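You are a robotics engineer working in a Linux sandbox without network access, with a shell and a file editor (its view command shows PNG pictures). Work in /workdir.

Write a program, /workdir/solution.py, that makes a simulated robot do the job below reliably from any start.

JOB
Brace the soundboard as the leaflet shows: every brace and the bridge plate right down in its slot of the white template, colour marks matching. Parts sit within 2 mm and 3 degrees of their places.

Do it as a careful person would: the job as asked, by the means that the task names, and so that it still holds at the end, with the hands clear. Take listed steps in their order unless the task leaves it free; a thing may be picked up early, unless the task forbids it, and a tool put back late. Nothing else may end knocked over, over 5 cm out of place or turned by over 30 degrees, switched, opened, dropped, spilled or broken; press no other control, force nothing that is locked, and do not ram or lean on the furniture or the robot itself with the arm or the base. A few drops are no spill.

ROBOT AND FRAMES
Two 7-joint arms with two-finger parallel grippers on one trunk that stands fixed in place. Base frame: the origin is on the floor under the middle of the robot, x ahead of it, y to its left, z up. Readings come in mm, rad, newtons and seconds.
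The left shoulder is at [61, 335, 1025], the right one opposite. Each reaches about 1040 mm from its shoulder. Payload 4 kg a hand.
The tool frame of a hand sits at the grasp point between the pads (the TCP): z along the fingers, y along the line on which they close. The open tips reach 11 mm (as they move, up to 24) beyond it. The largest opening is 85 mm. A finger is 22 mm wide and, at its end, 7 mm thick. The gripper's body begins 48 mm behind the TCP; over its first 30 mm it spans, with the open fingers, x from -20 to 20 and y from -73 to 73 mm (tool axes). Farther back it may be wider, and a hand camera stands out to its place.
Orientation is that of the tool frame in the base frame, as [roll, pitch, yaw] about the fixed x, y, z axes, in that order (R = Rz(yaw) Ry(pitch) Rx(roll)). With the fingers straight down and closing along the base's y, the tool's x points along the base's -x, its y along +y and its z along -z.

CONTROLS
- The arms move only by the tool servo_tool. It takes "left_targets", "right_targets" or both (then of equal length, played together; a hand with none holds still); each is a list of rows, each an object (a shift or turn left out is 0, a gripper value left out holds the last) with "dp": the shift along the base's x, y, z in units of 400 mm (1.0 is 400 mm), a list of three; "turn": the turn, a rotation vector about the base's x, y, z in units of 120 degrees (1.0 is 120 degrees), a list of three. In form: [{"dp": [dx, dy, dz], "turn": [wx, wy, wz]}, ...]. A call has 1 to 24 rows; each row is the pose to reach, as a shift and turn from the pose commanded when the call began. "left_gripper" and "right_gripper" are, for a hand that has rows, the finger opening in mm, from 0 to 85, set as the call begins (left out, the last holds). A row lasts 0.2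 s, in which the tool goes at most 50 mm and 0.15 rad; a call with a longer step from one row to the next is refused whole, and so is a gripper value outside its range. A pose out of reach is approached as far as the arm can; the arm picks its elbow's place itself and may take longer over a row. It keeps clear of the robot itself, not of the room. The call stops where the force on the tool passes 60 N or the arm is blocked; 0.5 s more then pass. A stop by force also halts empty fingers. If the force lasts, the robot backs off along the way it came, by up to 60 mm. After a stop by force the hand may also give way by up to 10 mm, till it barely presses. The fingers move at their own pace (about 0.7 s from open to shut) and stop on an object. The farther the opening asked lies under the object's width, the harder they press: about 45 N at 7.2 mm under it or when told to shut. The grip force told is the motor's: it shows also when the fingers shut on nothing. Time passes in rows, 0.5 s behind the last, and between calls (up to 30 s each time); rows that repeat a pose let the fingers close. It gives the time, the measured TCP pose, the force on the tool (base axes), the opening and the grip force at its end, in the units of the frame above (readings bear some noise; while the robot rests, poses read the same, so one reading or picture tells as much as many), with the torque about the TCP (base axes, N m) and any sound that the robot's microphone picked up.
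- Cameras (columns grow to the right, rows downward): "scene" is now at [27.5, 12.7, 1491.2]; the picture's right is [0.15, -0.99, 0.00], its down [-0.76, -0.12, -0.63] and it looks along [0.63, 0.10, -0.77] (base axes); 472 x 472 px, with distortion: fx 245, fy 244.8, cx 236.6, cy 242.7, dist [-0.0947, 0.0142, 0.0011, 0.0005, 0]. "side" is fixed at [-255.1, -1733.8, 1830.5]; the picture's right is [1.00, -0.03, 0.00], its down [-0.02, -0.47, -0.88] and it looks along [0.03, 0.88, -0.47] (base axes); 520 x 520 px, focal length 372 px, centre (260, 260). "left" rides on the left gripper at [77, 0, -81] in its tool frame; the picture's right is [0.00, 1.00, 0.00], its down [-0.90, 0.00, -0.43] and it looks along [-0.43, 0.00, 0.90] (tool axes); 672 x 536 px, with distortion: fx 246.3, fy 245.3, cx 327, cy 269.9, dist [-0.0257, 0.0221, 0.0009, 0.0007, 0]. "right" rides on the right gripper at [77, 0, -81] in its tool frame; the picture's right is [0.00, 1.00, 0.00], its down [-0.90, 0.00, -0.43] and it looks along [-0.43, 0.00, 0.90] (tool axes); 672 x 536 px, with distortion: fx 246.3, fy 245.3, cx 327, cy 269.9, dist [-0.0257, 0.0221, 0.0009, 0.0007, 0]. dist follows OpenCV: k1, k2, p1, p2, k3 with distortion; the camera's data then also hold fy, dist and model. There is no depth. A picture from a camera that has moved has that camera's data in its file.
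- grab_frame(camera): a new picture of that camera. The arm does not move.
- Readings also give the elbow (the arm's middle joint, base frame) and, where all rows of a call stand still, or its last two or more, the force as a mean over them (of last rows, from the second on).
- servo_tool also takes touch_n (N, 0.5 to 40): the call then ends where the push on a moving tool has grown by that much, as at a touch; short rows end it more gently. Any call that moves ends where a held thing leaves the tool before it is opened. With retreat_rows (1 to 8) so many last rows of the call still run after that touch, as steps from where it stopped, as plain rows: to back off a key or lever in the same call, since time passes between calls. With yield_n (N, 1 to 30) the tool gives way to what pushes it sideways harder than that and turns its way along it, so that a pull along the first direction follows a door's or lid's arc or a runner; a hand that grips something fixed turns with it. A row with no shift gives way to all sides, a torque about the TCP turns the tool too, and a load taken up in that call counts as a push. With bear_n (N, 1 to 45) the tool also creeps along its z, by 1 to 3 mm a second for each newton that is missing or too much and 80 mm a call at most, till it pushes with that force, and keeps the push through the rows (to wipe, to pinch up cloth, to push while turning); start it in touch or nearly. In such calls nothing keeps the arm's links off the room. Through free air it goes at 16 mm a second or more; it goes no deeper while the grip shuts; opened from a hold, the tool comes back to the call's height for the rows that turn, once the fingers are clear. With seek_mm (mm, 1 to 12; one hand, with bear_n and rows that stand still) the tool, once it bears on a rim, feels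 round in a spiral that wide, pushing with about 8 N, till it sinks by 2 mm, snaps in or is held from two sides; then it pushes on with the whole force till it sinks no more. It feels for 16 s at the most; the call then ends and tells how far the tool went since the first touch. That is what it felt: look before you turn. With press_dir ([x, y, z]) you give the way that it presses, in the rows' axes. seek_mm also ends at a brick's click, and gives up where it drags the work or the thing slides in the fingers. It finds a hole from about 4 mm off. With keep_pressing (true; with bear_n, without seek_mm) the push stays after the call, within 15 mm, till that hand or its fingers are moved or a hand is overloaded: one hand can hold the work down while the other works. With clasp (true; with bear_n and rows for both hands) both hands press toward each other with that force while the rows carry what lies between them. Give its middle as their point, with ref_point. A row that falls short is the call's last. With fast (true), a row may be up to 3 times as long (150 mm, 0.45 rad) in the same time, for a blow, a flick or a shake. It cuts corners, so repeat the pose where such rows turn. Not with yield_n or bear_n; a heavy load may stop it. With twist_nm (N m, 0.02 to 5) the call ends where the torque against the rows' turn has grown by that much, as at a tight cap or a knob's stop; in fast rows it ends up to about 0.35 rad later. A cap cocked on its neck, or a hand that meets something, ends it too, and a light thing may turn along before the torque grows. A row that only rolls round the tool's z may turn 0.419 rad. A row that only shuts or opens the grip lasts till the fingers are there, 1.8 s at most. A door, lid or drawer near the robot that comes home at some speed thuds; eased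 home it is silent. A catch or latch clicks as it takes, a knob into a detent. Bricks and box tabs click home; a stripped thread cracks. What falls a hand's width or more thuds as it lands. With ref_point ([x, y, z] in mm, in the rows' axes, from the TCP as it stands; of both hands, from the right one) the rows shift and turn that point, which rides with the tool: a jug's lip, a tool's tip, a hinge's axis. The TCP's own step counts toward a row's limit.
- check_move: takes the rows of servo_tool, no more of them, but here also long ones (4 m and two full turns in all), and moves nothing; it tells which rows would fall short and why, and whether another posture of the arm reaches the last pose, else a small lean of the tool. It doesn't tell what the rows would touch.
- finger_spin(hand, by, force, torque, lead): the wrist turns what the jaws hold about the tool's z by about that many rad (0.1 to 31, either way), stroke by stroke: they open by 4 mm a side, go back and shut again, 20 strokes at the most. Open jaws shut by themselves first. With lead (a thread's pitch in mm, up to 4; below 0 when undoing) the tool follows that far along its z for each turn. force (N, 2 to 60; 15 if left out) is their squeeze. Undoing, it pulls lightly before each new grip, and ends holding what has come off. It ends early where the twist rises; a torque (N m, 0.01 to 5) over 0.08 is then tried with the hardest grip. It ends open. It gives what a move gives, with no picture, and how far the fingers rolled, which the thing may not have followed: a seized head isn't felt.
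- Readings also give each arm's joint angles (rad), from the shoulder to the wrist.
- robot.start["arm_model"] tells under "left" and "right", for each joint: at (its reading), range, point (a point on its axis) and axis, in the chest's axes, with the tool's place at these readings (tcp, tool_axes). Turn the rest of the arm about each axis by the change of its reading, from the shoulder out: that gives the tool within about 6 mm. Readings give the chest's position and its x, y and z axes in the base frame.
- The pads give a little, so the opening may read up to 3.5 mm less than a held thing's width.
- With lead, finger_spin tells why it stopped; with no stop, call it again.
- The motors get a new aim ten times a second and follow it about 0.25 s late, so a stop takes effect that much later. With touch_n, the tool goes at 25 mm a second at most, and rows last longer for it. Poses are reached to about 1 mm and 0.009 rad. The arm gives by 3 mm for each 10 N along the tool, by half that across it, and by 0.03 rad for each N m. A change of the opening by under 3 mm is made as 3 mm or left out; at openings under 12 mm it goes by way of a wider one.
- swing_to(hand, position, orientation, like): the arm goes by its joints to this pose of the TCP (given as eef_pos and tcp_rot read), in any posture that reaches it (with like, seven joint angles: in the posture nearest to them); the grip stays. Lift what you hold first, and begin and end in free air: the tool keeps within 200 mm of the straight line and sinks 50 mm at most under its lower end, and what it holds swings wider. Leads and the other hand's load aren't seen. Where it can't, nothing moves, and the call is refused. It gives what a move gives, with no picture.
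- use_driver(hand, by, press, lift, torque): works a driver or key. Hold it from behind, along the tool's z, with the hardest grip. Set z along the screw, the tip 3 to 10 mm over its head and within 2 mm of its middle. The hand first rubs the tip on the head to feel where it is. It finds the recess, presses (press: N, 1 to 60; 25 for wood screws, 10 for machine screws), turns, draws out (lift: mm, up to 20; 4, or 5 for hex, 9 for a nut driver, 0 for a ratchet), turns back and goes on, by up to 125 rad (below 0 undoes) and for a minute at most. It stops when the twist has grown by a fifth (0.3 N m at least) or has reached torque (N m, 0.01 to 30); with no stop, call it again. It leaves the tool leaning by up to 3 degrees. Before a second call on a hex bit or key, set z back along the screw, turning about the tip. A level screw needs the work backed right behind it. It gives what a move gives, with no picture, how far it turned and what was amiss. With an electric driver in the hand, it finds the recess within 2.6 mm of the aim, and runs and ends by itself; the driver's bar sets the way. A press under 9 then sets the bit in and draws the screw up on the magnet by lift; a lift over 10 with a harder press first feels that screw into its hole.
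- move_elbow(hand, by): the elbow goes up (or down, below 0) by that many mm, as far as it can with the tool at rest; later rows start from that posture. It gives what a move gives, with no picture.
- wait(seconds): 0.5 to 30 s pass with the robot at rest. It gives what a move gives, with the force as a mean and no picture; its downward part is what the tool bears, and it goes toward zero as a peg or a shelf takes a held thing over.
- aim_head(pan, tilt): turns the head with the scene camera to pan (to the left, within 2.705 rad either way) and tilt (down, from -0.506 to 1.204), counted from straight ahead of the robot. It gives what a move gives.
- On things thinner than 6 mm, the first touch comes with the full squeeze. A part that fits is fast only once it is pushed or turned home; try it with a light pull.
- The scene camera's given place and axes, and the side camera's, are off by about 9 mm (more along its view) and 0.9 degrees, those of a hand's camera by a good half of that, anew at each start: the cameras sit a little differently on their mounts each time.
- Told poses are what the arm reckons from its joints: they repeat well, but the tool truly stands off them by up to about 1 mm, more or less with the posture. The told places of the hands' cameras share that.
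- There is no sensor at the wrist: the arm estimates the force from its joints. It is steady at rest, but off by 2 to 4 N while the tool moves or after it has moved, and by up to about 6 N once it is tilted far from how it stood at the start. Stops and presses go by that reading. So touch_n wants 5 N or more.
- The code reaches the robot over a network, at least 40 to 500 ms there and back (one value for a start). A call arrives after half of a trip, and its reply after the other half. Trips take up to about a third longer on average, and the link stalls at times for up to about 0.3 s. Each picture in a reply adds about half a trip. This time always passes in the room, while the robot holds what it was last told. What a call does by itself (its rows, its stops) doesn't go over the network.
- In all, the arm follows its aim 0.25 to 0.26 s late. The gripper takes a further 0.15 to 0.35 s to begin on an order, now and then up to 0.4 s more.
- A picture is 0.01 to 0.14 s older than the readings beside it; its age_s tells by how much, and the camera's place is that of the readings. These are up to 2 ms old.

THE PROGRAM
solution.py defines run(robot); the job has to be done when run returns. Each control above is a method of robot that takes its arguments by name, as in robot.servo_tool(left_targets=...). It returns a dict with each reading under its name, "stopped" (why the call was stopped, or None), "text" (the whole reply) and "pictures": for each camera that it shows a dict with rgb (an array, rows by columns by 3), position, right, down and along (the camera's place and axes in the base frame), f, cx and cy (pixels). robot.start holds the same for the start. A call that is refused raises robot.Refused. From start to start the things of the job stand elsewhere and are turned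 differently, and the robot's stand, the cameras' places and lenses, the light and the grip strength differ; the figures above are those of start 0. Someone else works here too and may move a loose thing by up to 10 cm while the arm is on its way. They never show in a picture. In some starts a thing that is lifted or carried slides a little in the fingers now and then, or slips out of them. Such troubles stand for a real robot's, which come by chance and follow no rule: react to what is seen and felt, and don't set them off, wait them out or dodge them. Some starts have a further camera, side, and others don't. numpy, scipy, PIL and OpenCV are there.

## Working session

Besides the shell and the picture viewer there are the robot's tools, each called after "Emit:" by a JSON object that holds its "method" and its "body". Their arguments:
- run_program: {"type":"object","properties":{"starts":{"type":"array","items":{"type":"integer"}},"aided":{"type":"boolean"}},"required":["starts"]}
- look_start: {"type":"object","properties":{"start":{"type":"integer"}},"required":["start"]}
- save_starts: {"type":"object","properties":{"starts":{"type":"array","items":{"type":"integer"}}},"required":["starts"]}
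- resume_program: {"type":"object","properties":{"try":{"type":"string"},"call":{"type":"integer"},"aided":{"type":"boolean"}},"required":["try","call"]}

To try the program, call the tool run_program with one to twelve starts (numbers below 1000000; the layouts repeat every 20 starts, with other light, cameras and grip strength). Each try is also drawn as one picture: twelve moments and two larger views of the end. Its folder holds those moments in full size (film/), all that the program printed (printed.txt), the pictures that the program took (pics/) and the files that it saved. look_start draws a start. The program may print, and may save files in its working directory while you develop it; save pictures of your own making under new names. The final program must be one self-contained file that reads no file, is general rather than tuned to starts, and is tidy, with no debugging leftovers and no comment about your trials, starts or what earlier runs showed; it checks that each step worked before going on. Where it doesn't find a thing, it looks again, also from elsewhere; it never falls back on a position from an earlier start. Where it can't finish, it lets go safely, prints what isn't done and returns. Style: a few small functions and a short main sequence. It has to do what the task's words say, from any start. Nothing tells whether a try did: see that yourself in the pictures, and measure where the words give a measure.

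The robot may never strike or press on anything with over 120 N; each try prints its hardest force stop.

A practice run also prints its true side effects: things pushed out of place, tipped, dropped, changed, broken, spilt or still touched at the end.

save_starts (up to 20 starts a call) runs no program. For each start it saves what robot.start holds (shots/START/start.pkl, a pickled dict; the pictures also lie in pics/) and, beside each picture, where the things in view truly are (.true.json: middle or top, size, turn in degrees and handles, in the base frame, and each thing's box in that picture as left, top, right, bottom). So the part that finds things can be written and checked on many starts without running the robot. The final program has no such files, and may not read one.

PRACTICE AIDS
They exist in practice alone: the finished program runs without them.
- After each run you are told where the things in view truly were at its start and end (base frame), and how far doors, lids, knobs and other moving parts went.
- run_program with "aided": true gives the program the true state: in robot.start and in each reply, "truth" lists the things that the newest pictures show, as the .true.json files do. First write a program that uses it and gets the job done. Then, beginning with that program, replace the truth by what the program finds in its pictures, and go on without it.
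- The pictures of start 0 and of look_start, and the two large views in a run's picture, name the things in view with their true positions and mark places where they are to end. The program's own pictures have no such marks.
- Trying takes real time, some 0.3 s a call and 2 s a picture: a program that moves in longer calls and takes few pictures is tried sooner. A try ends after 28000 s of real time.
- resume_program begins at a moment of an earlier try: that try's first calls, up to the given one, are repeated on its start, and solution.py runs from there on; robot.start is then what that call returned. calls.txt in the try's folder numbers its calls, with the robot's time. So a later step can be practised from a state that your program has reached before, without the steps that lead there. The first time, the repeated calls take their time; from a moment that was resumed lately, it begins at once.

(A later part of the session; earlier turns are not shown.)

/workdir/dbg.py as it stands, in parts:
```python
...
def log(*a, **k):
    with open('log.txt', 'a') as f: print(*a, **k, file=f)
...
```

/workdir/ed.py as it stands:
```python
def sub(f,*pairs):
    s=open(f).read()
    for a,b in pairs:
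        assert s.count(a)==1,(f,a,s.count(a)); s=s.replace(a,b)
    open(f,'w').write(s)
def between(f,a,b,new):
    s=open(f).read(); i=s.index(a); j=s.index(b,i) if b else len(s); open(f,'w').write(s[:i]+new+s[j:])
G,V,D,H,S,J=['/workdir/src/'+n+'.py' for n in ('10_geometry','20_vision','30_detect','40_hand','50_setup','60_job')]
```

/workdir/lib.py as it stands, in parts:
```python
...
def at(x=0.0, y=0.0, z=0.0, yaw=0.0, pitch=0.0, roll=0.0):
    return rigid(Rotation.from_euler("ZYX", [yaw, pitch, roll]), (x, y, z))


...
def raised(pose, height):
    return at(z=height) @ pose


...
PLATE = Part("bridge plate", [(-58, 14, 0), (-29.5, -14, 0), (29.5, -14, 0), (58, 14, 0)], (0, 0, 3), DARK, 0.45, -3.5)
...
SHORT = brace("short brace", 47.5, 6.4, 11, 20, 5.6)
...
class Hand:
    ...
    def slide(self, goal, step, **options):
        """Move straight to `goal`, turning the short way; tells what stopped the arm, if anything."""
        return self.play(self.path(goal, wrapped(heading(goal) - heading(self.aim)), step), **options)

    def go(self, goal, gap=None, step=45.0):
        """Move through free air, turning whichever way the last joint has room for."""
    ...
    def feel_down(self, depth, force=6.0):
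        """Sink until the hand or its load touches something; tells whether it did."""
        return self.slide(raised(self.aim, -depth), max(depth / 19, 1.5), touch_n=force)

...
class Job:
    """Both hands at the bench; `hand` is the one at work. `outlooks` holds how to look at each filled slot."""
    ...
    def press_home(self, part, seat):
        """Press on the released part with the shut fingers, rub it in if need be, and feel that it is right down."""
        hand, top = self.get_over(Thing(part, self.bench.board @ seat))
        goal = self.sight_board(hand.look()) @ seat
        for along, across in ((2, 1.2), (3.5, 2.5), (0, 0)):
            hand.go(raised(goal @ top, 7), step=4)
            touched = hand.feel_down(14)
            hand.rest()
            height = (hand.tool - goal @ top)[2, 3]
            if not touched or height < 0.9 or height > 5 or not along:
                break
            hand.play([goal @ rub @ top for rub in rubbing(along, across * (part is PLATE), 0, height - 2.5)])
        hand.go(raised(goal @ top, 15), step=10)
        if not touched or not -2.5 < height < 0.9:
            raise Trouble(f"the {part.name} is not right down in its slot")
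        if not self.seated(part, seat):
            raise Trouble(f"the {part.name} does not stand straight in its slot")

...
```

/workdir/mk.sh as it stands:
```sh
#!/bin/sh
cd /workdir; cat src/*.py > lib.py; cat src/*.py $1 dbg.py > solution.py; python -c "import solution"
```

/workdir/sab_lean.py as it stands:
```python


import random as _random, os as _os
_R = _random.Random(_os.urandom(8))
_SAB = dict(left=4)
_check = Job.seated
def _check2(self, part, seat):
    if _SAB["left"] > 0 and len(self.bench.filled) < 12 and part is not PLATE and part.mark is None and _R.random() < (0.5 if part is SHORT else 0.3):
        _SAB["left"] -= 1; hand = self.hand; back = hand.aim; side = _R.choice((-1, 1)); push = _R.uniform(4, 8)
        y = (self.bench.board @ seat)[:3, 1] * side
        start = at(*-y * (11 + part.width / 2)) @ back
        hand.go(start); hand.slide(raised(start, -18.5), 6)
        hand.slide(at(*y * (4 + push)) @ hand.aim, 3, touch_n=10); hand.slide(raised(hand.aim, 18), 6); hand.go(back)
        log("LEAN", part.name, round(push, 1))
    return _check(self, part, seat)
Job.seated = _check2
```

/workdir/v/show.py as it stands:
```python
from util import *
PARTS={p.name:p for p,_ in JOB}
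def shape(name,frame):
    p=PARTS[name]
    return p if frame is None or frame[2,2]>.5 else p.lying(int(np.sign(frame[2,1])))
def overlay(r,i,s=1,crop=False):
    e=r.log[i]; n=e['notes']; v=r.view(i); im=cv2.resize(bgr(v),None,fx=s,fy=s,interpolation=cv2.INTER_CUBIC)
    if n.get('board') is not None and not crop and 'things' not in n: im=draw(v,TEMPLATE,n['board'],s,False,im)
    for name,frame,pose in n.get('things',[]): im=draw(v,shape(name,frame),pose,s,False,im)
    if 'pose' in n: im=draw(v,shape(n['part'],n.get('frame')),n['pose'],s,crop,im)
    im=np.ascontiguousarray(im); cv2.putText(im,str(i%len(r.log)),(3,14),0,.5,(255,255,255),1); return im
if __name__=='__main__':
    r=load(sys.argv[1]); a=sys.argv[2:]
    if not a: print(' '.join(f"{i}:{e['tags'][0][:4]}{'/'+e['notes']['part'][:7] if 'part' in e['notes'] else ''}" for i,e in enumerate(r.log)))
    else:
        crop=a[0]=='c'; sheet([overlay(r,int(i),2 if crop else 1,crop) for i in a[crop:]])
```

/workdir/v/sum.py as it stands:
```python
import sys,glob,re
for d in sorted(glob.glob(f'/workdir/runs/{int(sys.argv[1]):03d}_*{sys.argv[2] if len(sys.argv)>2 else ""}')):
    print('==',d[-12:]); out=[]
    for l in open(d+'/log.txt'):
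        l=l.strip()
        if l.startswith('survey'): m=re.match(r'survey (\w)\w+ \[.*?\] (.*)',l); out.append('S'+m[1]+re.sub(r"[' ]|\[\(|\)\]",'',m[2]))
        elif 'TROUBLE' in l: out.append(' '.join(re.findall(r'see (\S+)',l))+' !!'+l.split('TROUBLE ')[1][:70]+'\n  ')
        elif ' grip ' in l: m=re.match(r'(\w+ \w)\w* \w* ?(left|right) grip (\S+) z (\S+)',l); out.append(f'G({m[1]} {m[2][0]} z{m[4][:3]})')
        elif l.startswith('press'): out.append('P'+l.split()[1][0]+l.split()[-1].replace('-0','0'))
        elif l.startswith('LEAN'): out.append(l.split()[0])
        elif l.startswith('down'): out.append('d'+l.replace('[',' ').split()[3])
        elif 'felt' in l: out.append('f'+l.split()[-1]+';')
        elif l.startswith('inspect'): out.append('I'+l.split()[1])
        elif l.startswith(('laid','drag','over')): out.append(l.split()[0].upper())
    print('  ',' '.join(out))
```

View /workdir/v/a.png

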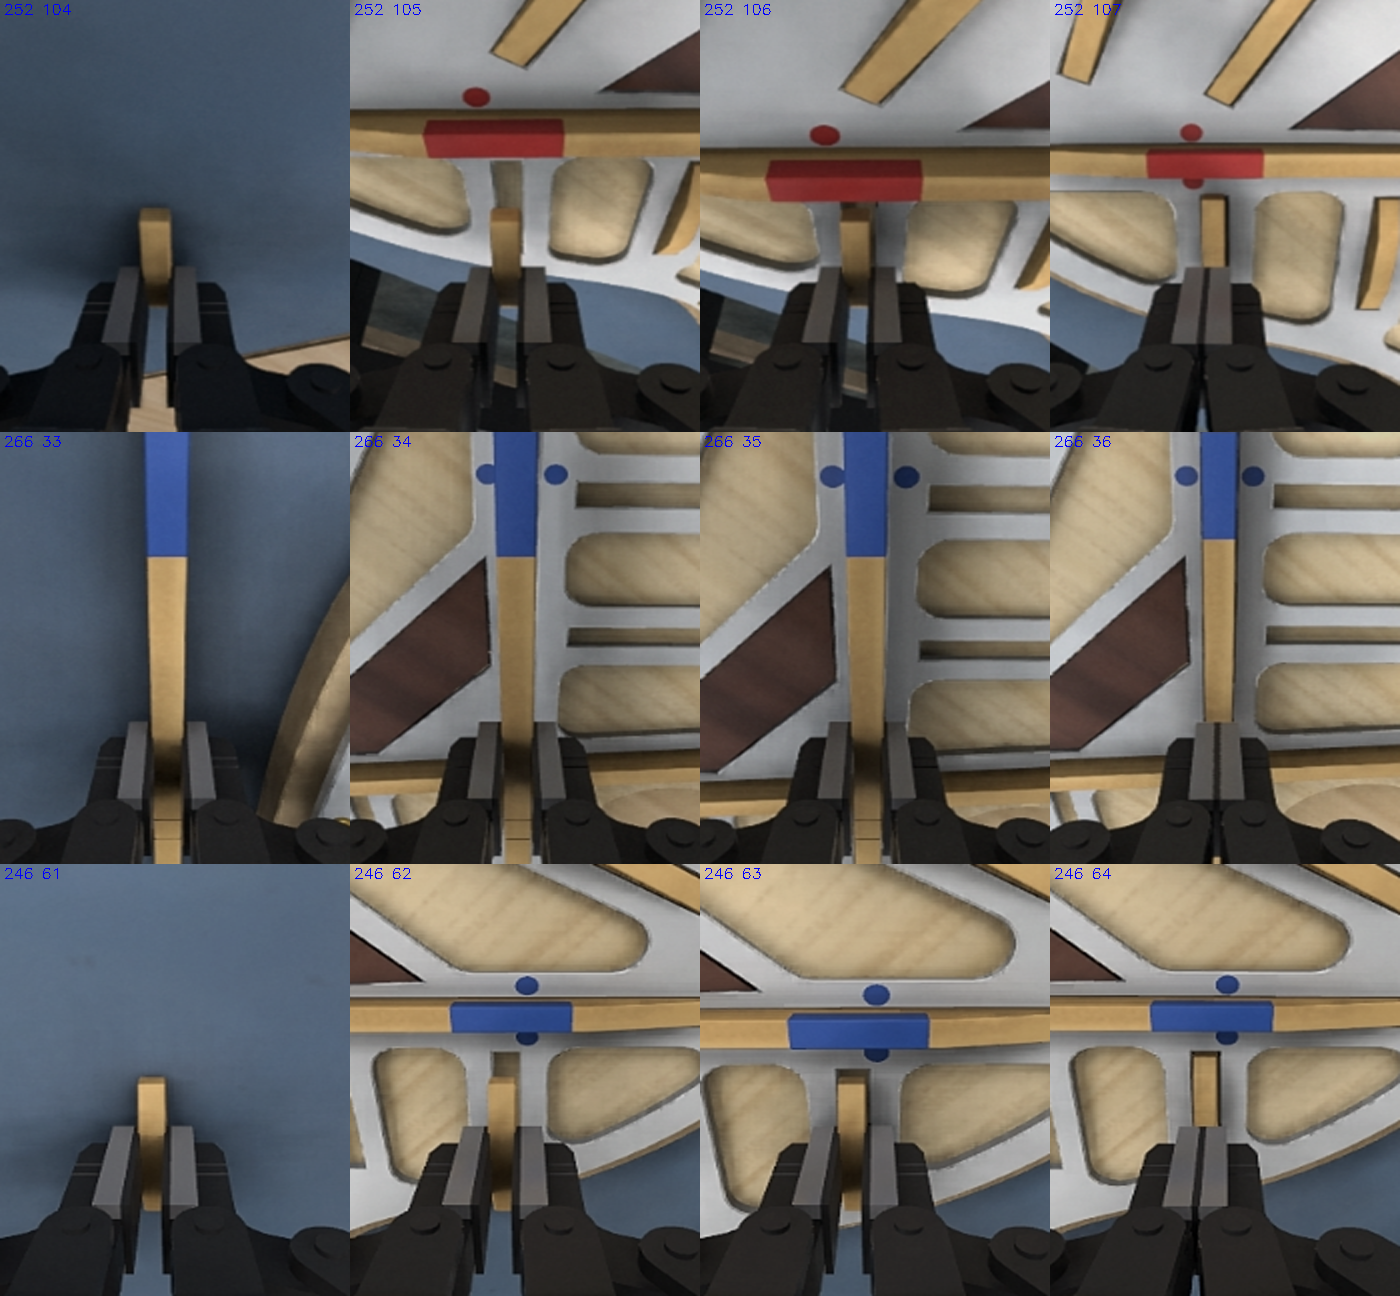

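```bash
cd /workdir; python - <<'E'
from ed import *
sub(J,('touched = hand.feel_down(14)','touched = hand.feel_down(19)'),('height > 5 or','height > 8 or'))
E
cat sab.py; ./mk.sh sab_lean.py
```

```text
import random as _random, os as _os
_R = _random.Random(_os.urandom(8))
_SAB = dict(p=0.33, left=5, lying=0.4)
_hover = Job.hover
def _hover2(self, part, held, seat):
    if _SAB["left"] > 0 and _R.random() < _SAB["p"]:
        _SAB["left"] -= 1
        hand, width = self.hand, self.hand.gap
        goal = raised(self.bench.board @ seat @ held, SLOT_DEPTH + 20)
        share = _R.uniform(0.0, 1.0)
        turn = wrapped(heading(goal) - heading(hand.aim))
        mid = at(*(hand.aim[:2, 3] + share * (goal - hand.aim)[:2, 3]), goal[2, 3], turn * share) @ at(*-hand.aim[:3, 3]) @ hand.aim
        front = self.bench.board[0, 3] + 175 - max(part.length / 2, 100)
        mid[0, 3] = min(mid[0, 3], front)
        self.travel(mid, held[2, 3] + 20, radius=part.length / 2)
        if _R.random() < _SAB["lying"] and width < 20:
            hand.slide(raised(hand.aim, 10) @ at(roll=_R.choice((-.7, .7))), 45)
            hand.set_gap(width + 14); hand.slide(raised(mid, 25), 45)
        else:
            d = unit((goal - mid)[:3, 3] * (1, 1, 0)) * _R.uniform(10, 35)
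            back = at(*-3 * d) @ mid; back[0, 3] = min(back[0, 3], front)
            hand.go(back)
            hand.play([at(*k * d) @ back for k in range(1, 6)], width + 8)
        hand.set_gap(max(width - 4, 0))
        raise Trouble("SABOTAGE")
    return _hover(self, part, held, seat)
Job.hover = _hover2
```

```bash
cd /workdir; cat > sab_lean.py <<'E'


import random as _random, os as _os
_R = _random.Random(_os.urandom(8))
_SAB = {False: 2, True: 1}
_check = Job.seated
def _check2(self, part, seat):
    late = len(self.bench.filled) == 12
    if _SAB[late] > 0 and part is not PLATE and part.mark is None and _R.random() < (0.4 if part is SHORT else 0.25):
        _SAB[late] -= 1; hand = self.hand; back = hand.aim; side = _R.choice((-1, 1)); push = _R.uniform(3, 7)
        y = (self.bench.board @ seat)[:3, 1] * side
        start = at(*-y * (11 + part.width / 2)) @ back
        hand.go(start); hand.slide(raised(start, -18.5 - 10 * late), 6)
        hand.slide(at(*y * (4 + push)) @ hand.aim, 3, touch_n=10); hand.slide(raised(hand.aim, 18), 6); hand.go(back)
        log("LEAN", part.name, round(push, 1))
    return _check(self, part, seat)
Job.seated = _check2
E
./mk.sh sab_lean.py
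```

```text
(no output)
```

Emit:
{"method": "run_program", "body": {"starts": [241,243,247,253,255,258]}}

```text
start 241: the program ran to its end; ended at 1120 s after 790 calls; force stops 0; side effects: none; picture: runs/038_start241/film.png
truly, at the start (base frame, mm): red-marked cross brace middle [487.0, 330.0, 747.0], turned 4.0 degrees; blue-marked cross brace middle [444.0, -172.0, 747.0], turned -7.0 degrees; thick upper brace middle [397.0, -218.0, 748.0], turned 1.0 degrees; long tone bar middle [405.0, 384.0, 747.0], turned 10.0 degrees; short tone bar middle [356.0, 471.0, 747.0], turned -34.0 degrees; short brace middle [588.0, 389.0, 745.0], turned -128.0 degrees; short brace middle [541.0, 439.0, 745.0], turned 20.0 degrees; short brace middle [475.0, 445.0, 745.0], turned 48.0 degrees; short brace middle [389.0, -252.0, 745.0], turned -18.0 degrees; short brace middle [379.0, -324.0, 745.0], turned -20.0 degrees; short brace middle [505.0, -303.0, 745.0], turned 21.0 degrees; rosewood bridge plate middle [626.0, -267.0, 759.0], turned -2.0 degrees; spruce soundboard middle [452.0, 91.0, 754.0], turned -90.0 degrees; wing nut middle [457.0, 722.0, 759.0], turned -48.0 degrees; wing nut middle [502.0, 722.0, 759.0], turned -48.0 degrees; brass locating pin middle [550.0, 752.0, 766.0], turned -90.0 degrees
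truly, at the end (base frame, mm): red-marked cross brace middle [430.0, 103.0, 770.0], turned -43.0 degrees; blue-marked cross brace middle [474.0, 102.0, 770.0], turned -137.0 degrees; thick upper brace middle [452.0, -58.0, 771.0], turned 0.0 degrees; long tone bar middle [466.0, 193.0, 769.0], turned -164.0 degrees; short tone bar middle [424.0, 227.0, 769.0], turned 24.0 degrees; short brace middle [346.0, 129.0, 768.0], turned 47.0 degrees; short brace middle [523.0, 96.0, 768.0], turned -47.0 degrees; short brace middle [559.0, 130.0, 768.0], turned 133.0 degrees; short brace middle [402.0, -20.0, 768.0], turned -67.0 degrees; short brace middle [501.0, -21.0, 768.0], turned -113.0 degrees; short brace middle [381.0, 95.0, 768.0], turned 47.0 degrees; rosewood bridge plate middle [451.0, 137.0, 764.0], turned -90.0 degrees; wing nut middle [457.0, 722.0, 759.0], turned -48.0 degrees; blue fret eraser middle [547.0, -630.0, 752.0], turned -97.0 degrees; wing nut middle [502.0, 722.0, 759.0], turned -48.0 degrees; brass slide middle [567.0, -715.0, 769.0], turned -90.0 degrees
Trouble: the blue cross brace is no longer where it was seen.
Trouble: the short brace does not stand straight in its slot.
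Trouble: the short brace does not stand straight in its slot.

start 243: the program ran to its end; ended at 1265 s after 941 calls; force stops 0; side effects: none; picture: runs/038_start243/film.png
truly, at the start (base frame, mm): red-marked cross brace middle [411.0, 359.0, 747.0], turned 3.0 degrees; blue-marked cross brace middle [429.0, -166.0, 747.0], turned -4.0 degrees; thick upper brace middle [424.0, -222.0, 748.0], turned -8.0 degrees; long tone bar middle [661.0, 476.0, 747.0], turned -161.0 degrees; short tone bar middle [336.0, 460.0, 747.0], turned 111.0 degrees; short brace middle [631.0, 330.0, 745.0], turned -1.0 degrees; short brace middle [413.0, 472.0, 745.0], turned -28.0 degrees; short brace middle [594.0, 408.0, 745.0], turned -26.0 degrees; short brace middle [422.0, -319.0, 745.0], turned 2.0 degrees; short brace middle [323.0, -301.0, 745.0], turned 141.0 degrees; short brace middle [523.0, -303.0, 745.0], turned 6.0 degrees; rosewood bridge plate middle [691.0, -257.0, 759.0], turned 36.0 degrees; spruce soundboard middle [452.0, 91.0, 754.0], turned -90.0 degrees; wing nut middle [457.0, 722.0, 759.0], turned -48.0 degrees; wing nut middle [502.0, 722.0, 759.0], turned -48.0 degrees; brass locating pin middle [550.0, 752.0, 766.0], turned -90.0 degrees
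truly, at the end (base frame, mm): red-marked cross brace middle [430.0, 102.0, 770.0], turned -43.0 degrees; blue-marked cross brace middle [474.0, 102.0, 770.0], turned -137.0 degrees; thick upper brace middle [453.0, -58.0, 771.0], turned 0.0 degrees; long tone bar middle [466.0, 192.0, 769.0], turned -164.0 degrees; short tone bar middle [424.0, 227.0, 769.0], turned 24.0 degrees; short brace middle [345.0, 129.0, 768.0], turned -133.0 degrees; short brace middle [559.0, 129.0, 768.0], turned 133.0 degrees; short brace middle [381.0, 95.0, 768.0], turned -133.0 degrees; short brace middle [523.0, 95.0, 768.0], turned -47.0 degrees; short brace middle [502.0, -20.0, 768.0], turned 67.0 degrees; short brace middle [403.0, -21.0, 768.0], turned -67.0 degrees; rosewood bridge plate middle [452.0, 136.0, 764.0], turned -90.0 degrees; blue fret eraser middle [547.0, -630.0, 752.0], turned -97.0 degrees; wing nut middle [457.0, 722.0, 759.0], turned -48.0 degrees; wing nut middle [502.0, 722.0, 759.0], turned -48.0 degrees; brass slide middle [567.0, -715.0, 769.0], turned -90.0 degrees
Trouble: the short brace does not stand straight in its slot.
Trouble: the short brace is not between the fingers.
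Trouble: the short brace is not between the fingers.
Trouble: the short brace is not between the fingers.
Trouble: the short brace is not between the fingers.
Trouble: the short brace is not between the fingers.

start 247: the program ran to its end; ended at 936 s after 652 calls; force stops 0; side effects: none; picture: runs/038_start247/film.png
truly, at the start (base frame, mm): red-marked cross brace middle [569.0, 243.0, 747.0], turned 4.0 degrees; blue-marked cross brace middle [612.0, -254.0, 747.0], turned 3.0 degrees; thick upper brace middle [462.0, -313.0, 748.0], turned 2.0 degrees; long tone bar middle [511.0, 390.0, 747.0], turned 168.0 degrees; short tone bar middle [515.0, 330.0, 747.0], turned 161.0 degrees; short brace middle [623.0, 289.0, 745.0], turned 24.0 degrees; short brace middle [738.0, 350.0, 745.0], turned 15.0 degrees; short brace middle [674.0, 342.0, 745.0], turned -78.0 degrees; short brace middle [507.0, -356.0, 745.0], turned -12.0 degrees; short brace middle [398.0, -358.0, 745.0], turned -51.0 degrees; short brace middle [671.0, -377.0, 745.0], turned 1.0 degrees; rosewood bridge plate middle [770.0, -368.0, 759.0], turned -7.0 degrees; spruce soundboard middle [552.0, -9.0, 754.0], turned -90.0 degrees; wing nut middle [557.0, 622.0, 759.0], turned -48.0 degrees; wing nut middle [602.0, 622.0, 759.0], turned -48.0 degrees; leaflet middle [849.0, 106.0, 873.0], turned -85.0 degrees
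truly, at the end (base frame, mm): red-marked cross brace middle [530.0, 3.0, 770.0], turned -43.0 degrees; blue-marked cross brace middle [574.0, 2.0, 770.0], turned -137.0 degrees; thick upper brace middle [552.0, -158.0, 771.0], turned -180.0 degrees; long tone bar middle [566.0, 92.0, 769.0], turned 16.0 degrees; short tone bar middle [524.0, 127.0, 769.0], turned -156.0 degrees; short brace middle [659.0, 29.0, 768.0], turned -47.0 degrees; short brace middle [445.0, 29.0, 768.0], turned -133.0 degrees; short brace middle [481.0, -5.0, 768.0], turned -133.0 degrees; short brace middle [623.0, -5.0, 768.0], turned -47.0 degrees; short brace middle [601.0, -120.0, 768.0], turned 67.0 degrees; short brace middle [502.0, -121.0, 768.0], turned -67.0 degrees; rosewood bridge plate middle [552.0, 36.0, 764.0], turned -90.0 degrees; wing nut middle [557.0, 622.0, 759.0], turned -48.0 degrees; wing nut middle [557.0, 680.0, 759.0], turned -70.0 degrees; wing nut middle [602.0, 622.0, 759.0], turned -48.0 degrees; wing nut middle [602.0, 680.0, 759.0], turned -70.0 degrees
Trouble: the short brace does not stand straight in its slot.

start 253: the program ran to its end; ended at 1037 s after 763 calls; force stops 0; side effects: none; picture: runs/038_start253/film.png
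truly, at the start (base frame, mm): red-marked cross brace middle [376.0, 410.0, 747.0], turned 1.0 degrees; blue-marked cross brace middle [394.0, -114.0, 747.0], turned 2.0 degrees; thick upper brace middle [350.0, -160.0, 748.0], turned -8.0 degrees; long tone bar middle [323.0, 472.0, 747.0], turned 2.0 degrees; short tone bar middle [284.0, 543.0, 747.0], turned 162.0 degrees; short brace middle [579.0, 428.0, 745.0], turned -33.0 degrees; short brace middle [490.0, 530.0, 745.0], turned 32.0 degrees; short brace middle [398.0, 571.0, 745.0], turned 103.0 degrees; short brace middle [309.0, -235.0, 745.0], turned -26.0 degrees; short brace middle [245.0, -258.0, 745.0], turned 4.0 degrees; short brace middle [450.0, -227.0, 745.0], turned 20.0 degrees; rosewood bridge plate middle [538.0, -248.0, 759.0], turned -3.0 degrees; spruce soundboard middle [402.0, 141.0, 754.0], turned -90.0 degrees; wing nut middle [452.0, 772.0, 759.0], turned -48.0 degrees; wing nut middle [407.0, 772.0, 759.0], turned -48.0 degrees; brass locating pin middle [500.0, 802.0, 766.0], turned -90.0 degrees
truly, at the end (base frame, mm): red-marked cross brace middle [380.0, 152.0, 770.0], turned -43.0 degrees; blue-marked cross brace middle [424.0, 152.0, 770.0], turned -137.0 degrees; thick upper brace middle [403.0, -8.0, 771.0], turned -180.0 degrees; long tone bar middle [416.0, 243.0, 769.0], turned -164.0 degrees; short tone bar middle [374.0, 276.0, 769.0], turned 24.0 degrees; short brace middle [331.0, 145.0, 768.0], turned -133.0 degrees; short brace middle [473.0, 145.0, 768.0], turned -47.0 degrees; short brace middle [509.0, 178.0, 768.0], turned 133.0 degrees; short brace middle [451.0, 29.0, 768.0], turned 67.0 degrees; short brace middle [295.0, 179.0, 768.0], turned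 -133.0 degrees; short brace middle [353.0, 29.0, 768.0], turned -67.0 degrees; rosewood bridge plate middle [402.0, 186.0, 764.0], turned -90.0 degrees; blue fret eraser middle [497.0, -580.0, 752.0], turned -97.0 degrees; brass slide middle [517.0, -665.0, 769.0], turned -90.0 degrees; red pick tin middle [597.0, -595.0, 751.0], turned -82.0 degrees; wing nut middle [407.0, 772.0, 759.0], turned -48.0 degrees
Trouble: the red cross brace is no longer where it was seen.
Trouble: the short tone bar does not stand straight in its slot.

start 255: the program ran to its end; ended at 948 s after 601 calls; force stops 0; side effects: none; picture: runs/038_start255/film.png
truly, at the start (base frame, mm): red-marked cross brace middle [560.0, 246.0, 747.0], turned 9.0 degrees; blue-marked cross brace middle [510.0, -276.0, 747.0], turned 1.0 degrees; thick upper brace middle [467.0, -329.0, 748.0], turned 0.0 degrees; long tone bar middle [325.0, 317.0, 747.0], turned -88.0 degrees; short tone bar middle [452.0, 383.0, 747.0], turned -69.0 degrees; short brace middle [529.0, 309.0, 745.0], turned -20.0 degrees; short brace middle [603.0, 364.0, 745.0], turned -6.0 degrees; short brace middle [596.0, 452.0, 745.0], turned 31.0 degrees; short brace middle [381.0, -363.0, 745.0], turned -14.0 degrees; short brace middle [358.0, -432.0, 745.0], turned -2.0 degrees; short brace middle [479.0, -394.0, 745.0], turned 12.0 degrees; rosewood bridge plate middle [614.0, -365.0, 759.0], turned -9.0 degrees; spruce soundboard middle [502.0, -9.0, 754.0], turned -90.0 degrees; leaflet middle [827.0, -99.0, 873.0], turned -98.0 degrees; bridge plate rest middle [614.0, -365.0, 748.0], turned -99.0 degrees
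truly, at the end (base frame, mm): red-marked cross brace middle [480.0, 3.0, 770.0], turned -43.0 degrees; blue-marked cross brace middle [524.0, 2.0, 770.0], turned -137.0 degrees; thick upper brace middle [502.0, -160.0, 772.0], turned 180.0 degrees; long tone bar middle [325.0, 317.0, 747.0], turned -88.0 degrees; short tone bar middle [452.0, 383.0, 747.0], turned -69.0 degrees; short brace middle [529.0, 309.0, 745.0], turned -20.0 degrees; short brace middle [603.0, 364.0, 745.0], turned -6.0 degrees; short brace middle [381.0, -363.0, 745.0], turned -14.0 degrees; short brace middle [358.0, -432.0, 745.0], turned -2.0 degrees; short brace middle [479.0, -394.0, 745.0], turned 12.0 degrees; rosewood bridge plate middle [502.0, 36.0, 764.0], turned -90.0 degrees; wing nut middle [507.0, 622.0, 759.0], turned -48.0 degrees; wing nut middle [507.0, 680.0, 759.0], turned -70.0 degrees; wing nut middle [552.0, 622.0, 759.0], turned -48.0 degrees; wing nut middle [552.0, 680.0, 759.0], turned -70.0 degrees; wing nut middle [507.0, 738.0, 759.0], turned -55.0 degrees
Trouble: the thick upper brace does not stand straight in its slot.
Trouble: the thick upper brace is not between the fingers.
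Trouble: the thick upper brace is no longer where it was seen.
Trouble: the thick upper brace is no longer where it was seen.
Trouble: the thick upper brace is no longer where it was seen.
Trouble: the thick upper brace is no longer where it was seen.
Trouble: the thick upper brace is no longer where it was seen.
Trouble: there is no room to grip the thick upper brace.
Trouble: the thick upper brace is no longer where it was seen.
Trouble: the thick upper brace is no longer where it was seen.
Trouble: the thick upper brace is no longer where it was seen.
Trouble: there is no room to grip the thick upper brace.
Trouble: the thick upper brace is no longer where it was seen.
Trouble: the thick upper brace is no longer where it was seen.
Trouble: the thick upper brace is no longer where it was seen.
Trouble: the thick upper brace is no longer where it was seen.
Stopped, as no try was left. Not in place: thick upper brace, long tone bar, short tone bar, short brace, short brace, short brace, short brace, short brace, short brace.

start 258: the program ran to its end; ended at 1831 s after 1229 calls; force stops 0; side effects: none; picture: runs/038_start258/film.png
truly, at the start (base frame, mm): red-marked cross brace middle [508.0, 235.0, 747.0], turned 3.0 degrees; blue-marked cross brace middle [558.0, -258.0, 747.0], turned -6.0 degrees; thick upper brace middle [533.0, -319.0, 748.0], turned 4.0 degrees; long tone bar middle [738.0, 348.0, 747.0], turned 67.0 degrees; short tone bar middle [533.0, 452.0, 747.0], turned -100.0 degrees; short brace middle [571.0, 328.0, 745.0], turned 21.0 degrees; short brace middle [652.0, 336.0, 745.0], turned 34.0 degrees; short brace middle [514.0, 293.0, 745.0], turned 9.0 degrees; short brace middle [474.0, -412.0, 745.0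], turned -18.0 degrees; short brace middle [408.0, -424.0, 745.0], turned 97.0 degrees; short brace middle [591.0, -427.0, 745.0], turned -29.0 degrees; rosewood bridge plate middle [708.0, -377.0, 759.0], turned -14.0 degrees; spruce soundboard middle [552.0, -9.0, 754.0], turned -90.0 degrees; wing nut middle [557.0, 622.0, 759.0], turned -48.0 degrees; wing nut middle [602.0, 622.0, 759.0], turned -48.0 degrees; leaflet middle [890.0, -5.0, 873.0], turned -102.0 degrees
truly, at the end (base frame, mm): red-marked cross brace middle [530.0, 2.0, 770.0], turned -43.0 degrees; blue-marked cross brace middle [574.0, 2.0, 770.0], turned -137.0 degrees; thick upper brace middle [552.0, -158.0, 771.0], turned 0.0 degrees; long tone bar middle [567.0, 93.0, 769.0], turned 16.0 degrees; short tone bar middle [524.0, 126.0, 769.0], turned 24.0 degrees; short brace middle [659.0, 29.0, 768.0], turned 133.0 degrees; short brace middle [445.0, 28.0, 768.0], turned -133.0 degrees; short brace middle [481.0, -5.0, 768.0], turned 47.0 degrees; short brace middle [623.0, -5.0, 768.0], turned -47.0 degrees; short brace middle [601.0, -121.0, 768.0], turned -113.0 degrees; short brace middle [503.0, -121.0, 768.0], turned 112.0 degrees; rosewood bridge plate middle [551.0, 36.0, 764.0], turned -90.0 degrees; wing nut middle [557.0, 622.0, 759.0], turned -48.0 degrees; wing nut middle [557.0, 680.0, 759.0], turned -70.0 degrees; wing nut middle [602.0, 622.0, 759.0], turned -48.0 degrees; wing nut middle [602.0, 680.0, 759.0], turned -70.0 degrees
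Trouble: the short brace does not stand straight in its slot.
Trouble: the short brace is not between the fingers.
Trouble: the short brace does not stand straight in its slot.
Trouble: the short brace is not between the fingers.
Trouble: the short brace is not between the fingers.
Trouble: the short brace is not between the fingers.
Trouble: the short brace is not between the fingers.
Trouble: the short brace is not between the fingers.
Trouble: the short brace is not between the fingers.
Trouble: the short brace is not between the fingers.
Trouble: there is no room to grip the short brace.
```

```bash
cd /workdir/v; for s in 255 243 258; do python sum.py 38 $s | cut -c1-420; done; python show.py 038_start255 | cut -c380-900; python show.py 038_start243 | tr ' ' '\n' | grep -E "loca|pick|seat" | tail -32 | tr '\n' ' '
```

```text
== 038_start255
   Sr6 Sl6 G(bridge p r z757) Pr0 f-0.47; G(red c l z740) d1.42 Pl0 f-0.60; G(blue c r z740) d1.31 Pr0 f-0.48; G(thick u r z741) d1.64 Pr0 f0.15; LEAN LEANS  !!the thick upper brace does not stand straight in its slot
   Srthicku~,501,-161,763 Srthicku~,502,-161,764 0.42 0.42 !!the thick upper brace is not between the fingers
   Srthicku,502,-156,771 Srthicku~,502,-161,764 0.02 !!the thick upper brace is no longer where it was seen
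   Srthicku,502,-157,771 Srthicku~,502,-161,764 0.02 !!the thick upper brace is no longer where it was seen
   Srthicku~,502,-162,764 Srthicku~,502,-160,764 0.01 !!the thick upper brace is no longer where it was seen
   Srthicku~,502,-162,764 Srthicku~,502,-161,764 0.02 !!the thick upper brace is no longer where it was seen
   Srthicku~,501,-160,762 Srthicku~,502,-160,764 0.01 !!the thick upper brace is no longer where it was seen
   Srthicku~,502,-161,759 Srthicku~,502,-161,764  !!there is no room to grip the thick upper brace
   Srthicku~,502,-162,765 Srthicku~,502,-160,764 0.02 !!the thick upper brace is no longer where it was seen
   Srthicku~,502,-161,765 Srthicku~,502,-161,764 0.02 !!the thick upper brace is no longer where it was seen
   Srthicku,502,-157,771 Srthicku~,502,-161,764 0.02 !!the thick upper brace is no longer where it was seen
   Srthicku~,502,-162,764 Srthicku~,502,-161,764  !!there is no room to grip the thick upper brace
   Srthicku~,503,-161,764 Srthicku~,502,-161,765 0.00 !!the thick upper brace is no longer where it was seen
   Srthicku~,502,-160,759 Srthicku~,502,-161,764 0.02 !!the thick upper brace is no longer where it was seen
   Srthicku~,501,-161,759 Srthicku~,502,-161,764 0.11 !!the thick upper brace is no longer where it was seen
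   Srthicku~,501,-160,759 Srthicku~,502,-161,764 0.02 !!the thick upper brace is no longer where it was seen
  
== 038_start243
   Sr6 Sl6 G(bridge p r z757) Pr0 f-0.30; G(red c l z740) d1.2 Pl0 f-0.63; G(blue c r z740) d1.64 Pr0 f-0.54; G(thick u r z740) d3.21 d3.11 d3.11 Pr0 f0.64; G(long t l z740) d2.43 Pl0 f1.94; f-0.66; G(short t l z740) d1.17 Pl0 f-0.87; G(short b l z740) d1.46 Pl0 f-0.76; G(short b r z740) d4.94 d2.04 Pr0 f-0.21; G(short b r z740) d1.19 Pr0 f-0.86; LEAN G(short b r z740) d2.58 Pr0 f0.28; LEAN LEANS  !!the short brace d
   Srshortb~,401,-22,766),(shortb~,714,-294,746),(shortb~,704,-281,755 Srshortb~,401,-21,765),(shortb~,706,-286,753),(shortb~,716,-296,745 1.00 0.92 !!the short brace is not between the fingers
   Srshortb~,404,-20,766),(shortb~,714,-294,745),(shortb~,703,-281,756 Srshortb~,404,-20,765),(shortb~,717,-297,744),(shortb~,704,-284,753 0.89 0.83 !!the short brace is not between the fingers
   Srshortb~,715,-296,745 Sr[] Slshortb,403,-21,764 Sl[] Sr[] Sl[] Srshortb,403,-21,767 Srshortb,403,-21,764),(shortb~,714,-294,746),(shortb~,707,-287,751 DRAG Pr0 f-0.00; G(short b l z740) d1.66 Pl0 f-0.48; G(short b l z740) d1.95 Pl0 f-0.53; LEAN LEANS I9 Slshortb~,343,130,766 Slshortb~,343,130,764 1.00 0.96 !!the short brace is not between the fingers
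   Slshortb~,346,127,766 Slshortb~,346,127,766 0.89 0.88 !!the short brace is not between the fingers
   Slshortb~,346,127,765 Slshortb~,346,127,765 0.94 0.87 !!the short brace is not between the fingers
   Slshortb,345,128,766 Slshortb,345,129,765 DRAG Pl0 f0.08; INone
== 038_start258
   Sr6 Sl6 G(bridge p r z756) Pr0 f-0.27; G(red c l z740) d0.79 Pl0 f-0.85; G(blue c r z740) d0.89 Pr0 f-0.73; G(thick u r z741) d2.14 Pr0 f0.19; G(long t l z740) d0.74 Pl0 f-0.81; G(short t l z740) d1.2 Pl0 f-0.83; G(short b l z740) d0.77 Pl0 f-0.79; LEAN LEANS  !!the short brace does not stand straight in its slot
   Slshortb,657,29,766 Slshortb~,657,28,764 0.63 0.67 !!the short brace is not between the fingers
   Slshortb,659,30,766 Slshortb,659,30,765 G(short b l z765) LAID G(short b l z740) d1.18 Pl0 f-0.86; G(short b r z740) d1.88 Pr0 f-0.28; G(short b r z740) d1.17 Pr0 f-0.73; G(short b r z740) d1.81 Pr0 f-0.15; G(short b l z740) d0.85 Pl0 f-0.91; G(short b l z740) d2.46 Pl0 f-0.65; LEAN LEANS  !!the short brace does not stand straight in its slot
   Slshortb,444,30,765 Slshortb,444,29,766 DRAG Pl0 f-0.53; LEAN LEANS I7 Srshortb~,621,-6,765 Srshortb~,621,-6,765 1.00 0.96 !!the short brace is not between the fingers
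   Srshortb~,624,-5,766 Srshortb~,624,-5,764 0.71 0.86 !!the short brace is not between the fingers
   Srshortb~,624,-5,764 Srshortb~,623,-5,764 1.00 0.75 !!the short brace is not between the fingers
   Srshortb~,624,-5,765 Srshortb~,623,-5,764 1.00 0.62 !!the short brace is not between the fingers
   Srshortb~,624,-5,765 Srshortb~,623,-5,764 0.75 0.75 !!the short brace is not between the fingers
   Srshortb~,624,-5,764 Srshortb~,623,-5,765 1.00 0.83 !!the short brace is not between the fingers
   Slshortb~,624,-3,765 Slshortb~,623,-3,764 0.94 0.92 !!the short brace is not between the fingers
   Slshortb,623,-4,766 Slshortb,622,-4,764  !!there is no room to grip the short brace
   Slshortb,623,-4,766 Slshortb,623,-4,764 G(short b r z765) LAID G(short b r z740) d1.51 Pr0 f-0.81; INone
ve 36:pres 37:seat/blue cr 38:loca/thick u 39:loca/thick u 40:pick/thick u 41:hove/thick u 42:hove 43:pres 44:seat/thick u 45:view 46:view 47:view 48:view 49:view 50:view 51:loca/thick u 52:loca/thick u 53:pick 54:view 55:view 56:view 57:view 58:view 59:view 60:loca/thick u 61:view 62:view 63:view 64:view 65:view 66:view 67:loca/thick u 68:view 69:view 70:view 71:view 72:view 73:view 74:loca/thick u 75:view 76:view 77:view 78:view 79:view 80:view 81:loca/thick u 82:view 83:view 84:view 85:view 86:view 87:view 88:loc
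138:loca/short 139:loca/short 140:pick/short 144:seat/short 145:seat/red 146:seat/long 147:seat/short 148:seat/short 149:seat/short 150:seat/short 157:loca/short 158:loca/short 159:pick 166:loca/short 167:loca/short 168:pick 175:loca/short 176:loca/short 177:pick 185:seat/short 186:seat/red 187:seat/long 188:seat/short 189:seat/short 190:seat/short 191:seat/short 192:seat 193:seat/blue 194:seat/thick 195:seat/short 196:seat/short 197:seat/short 
```

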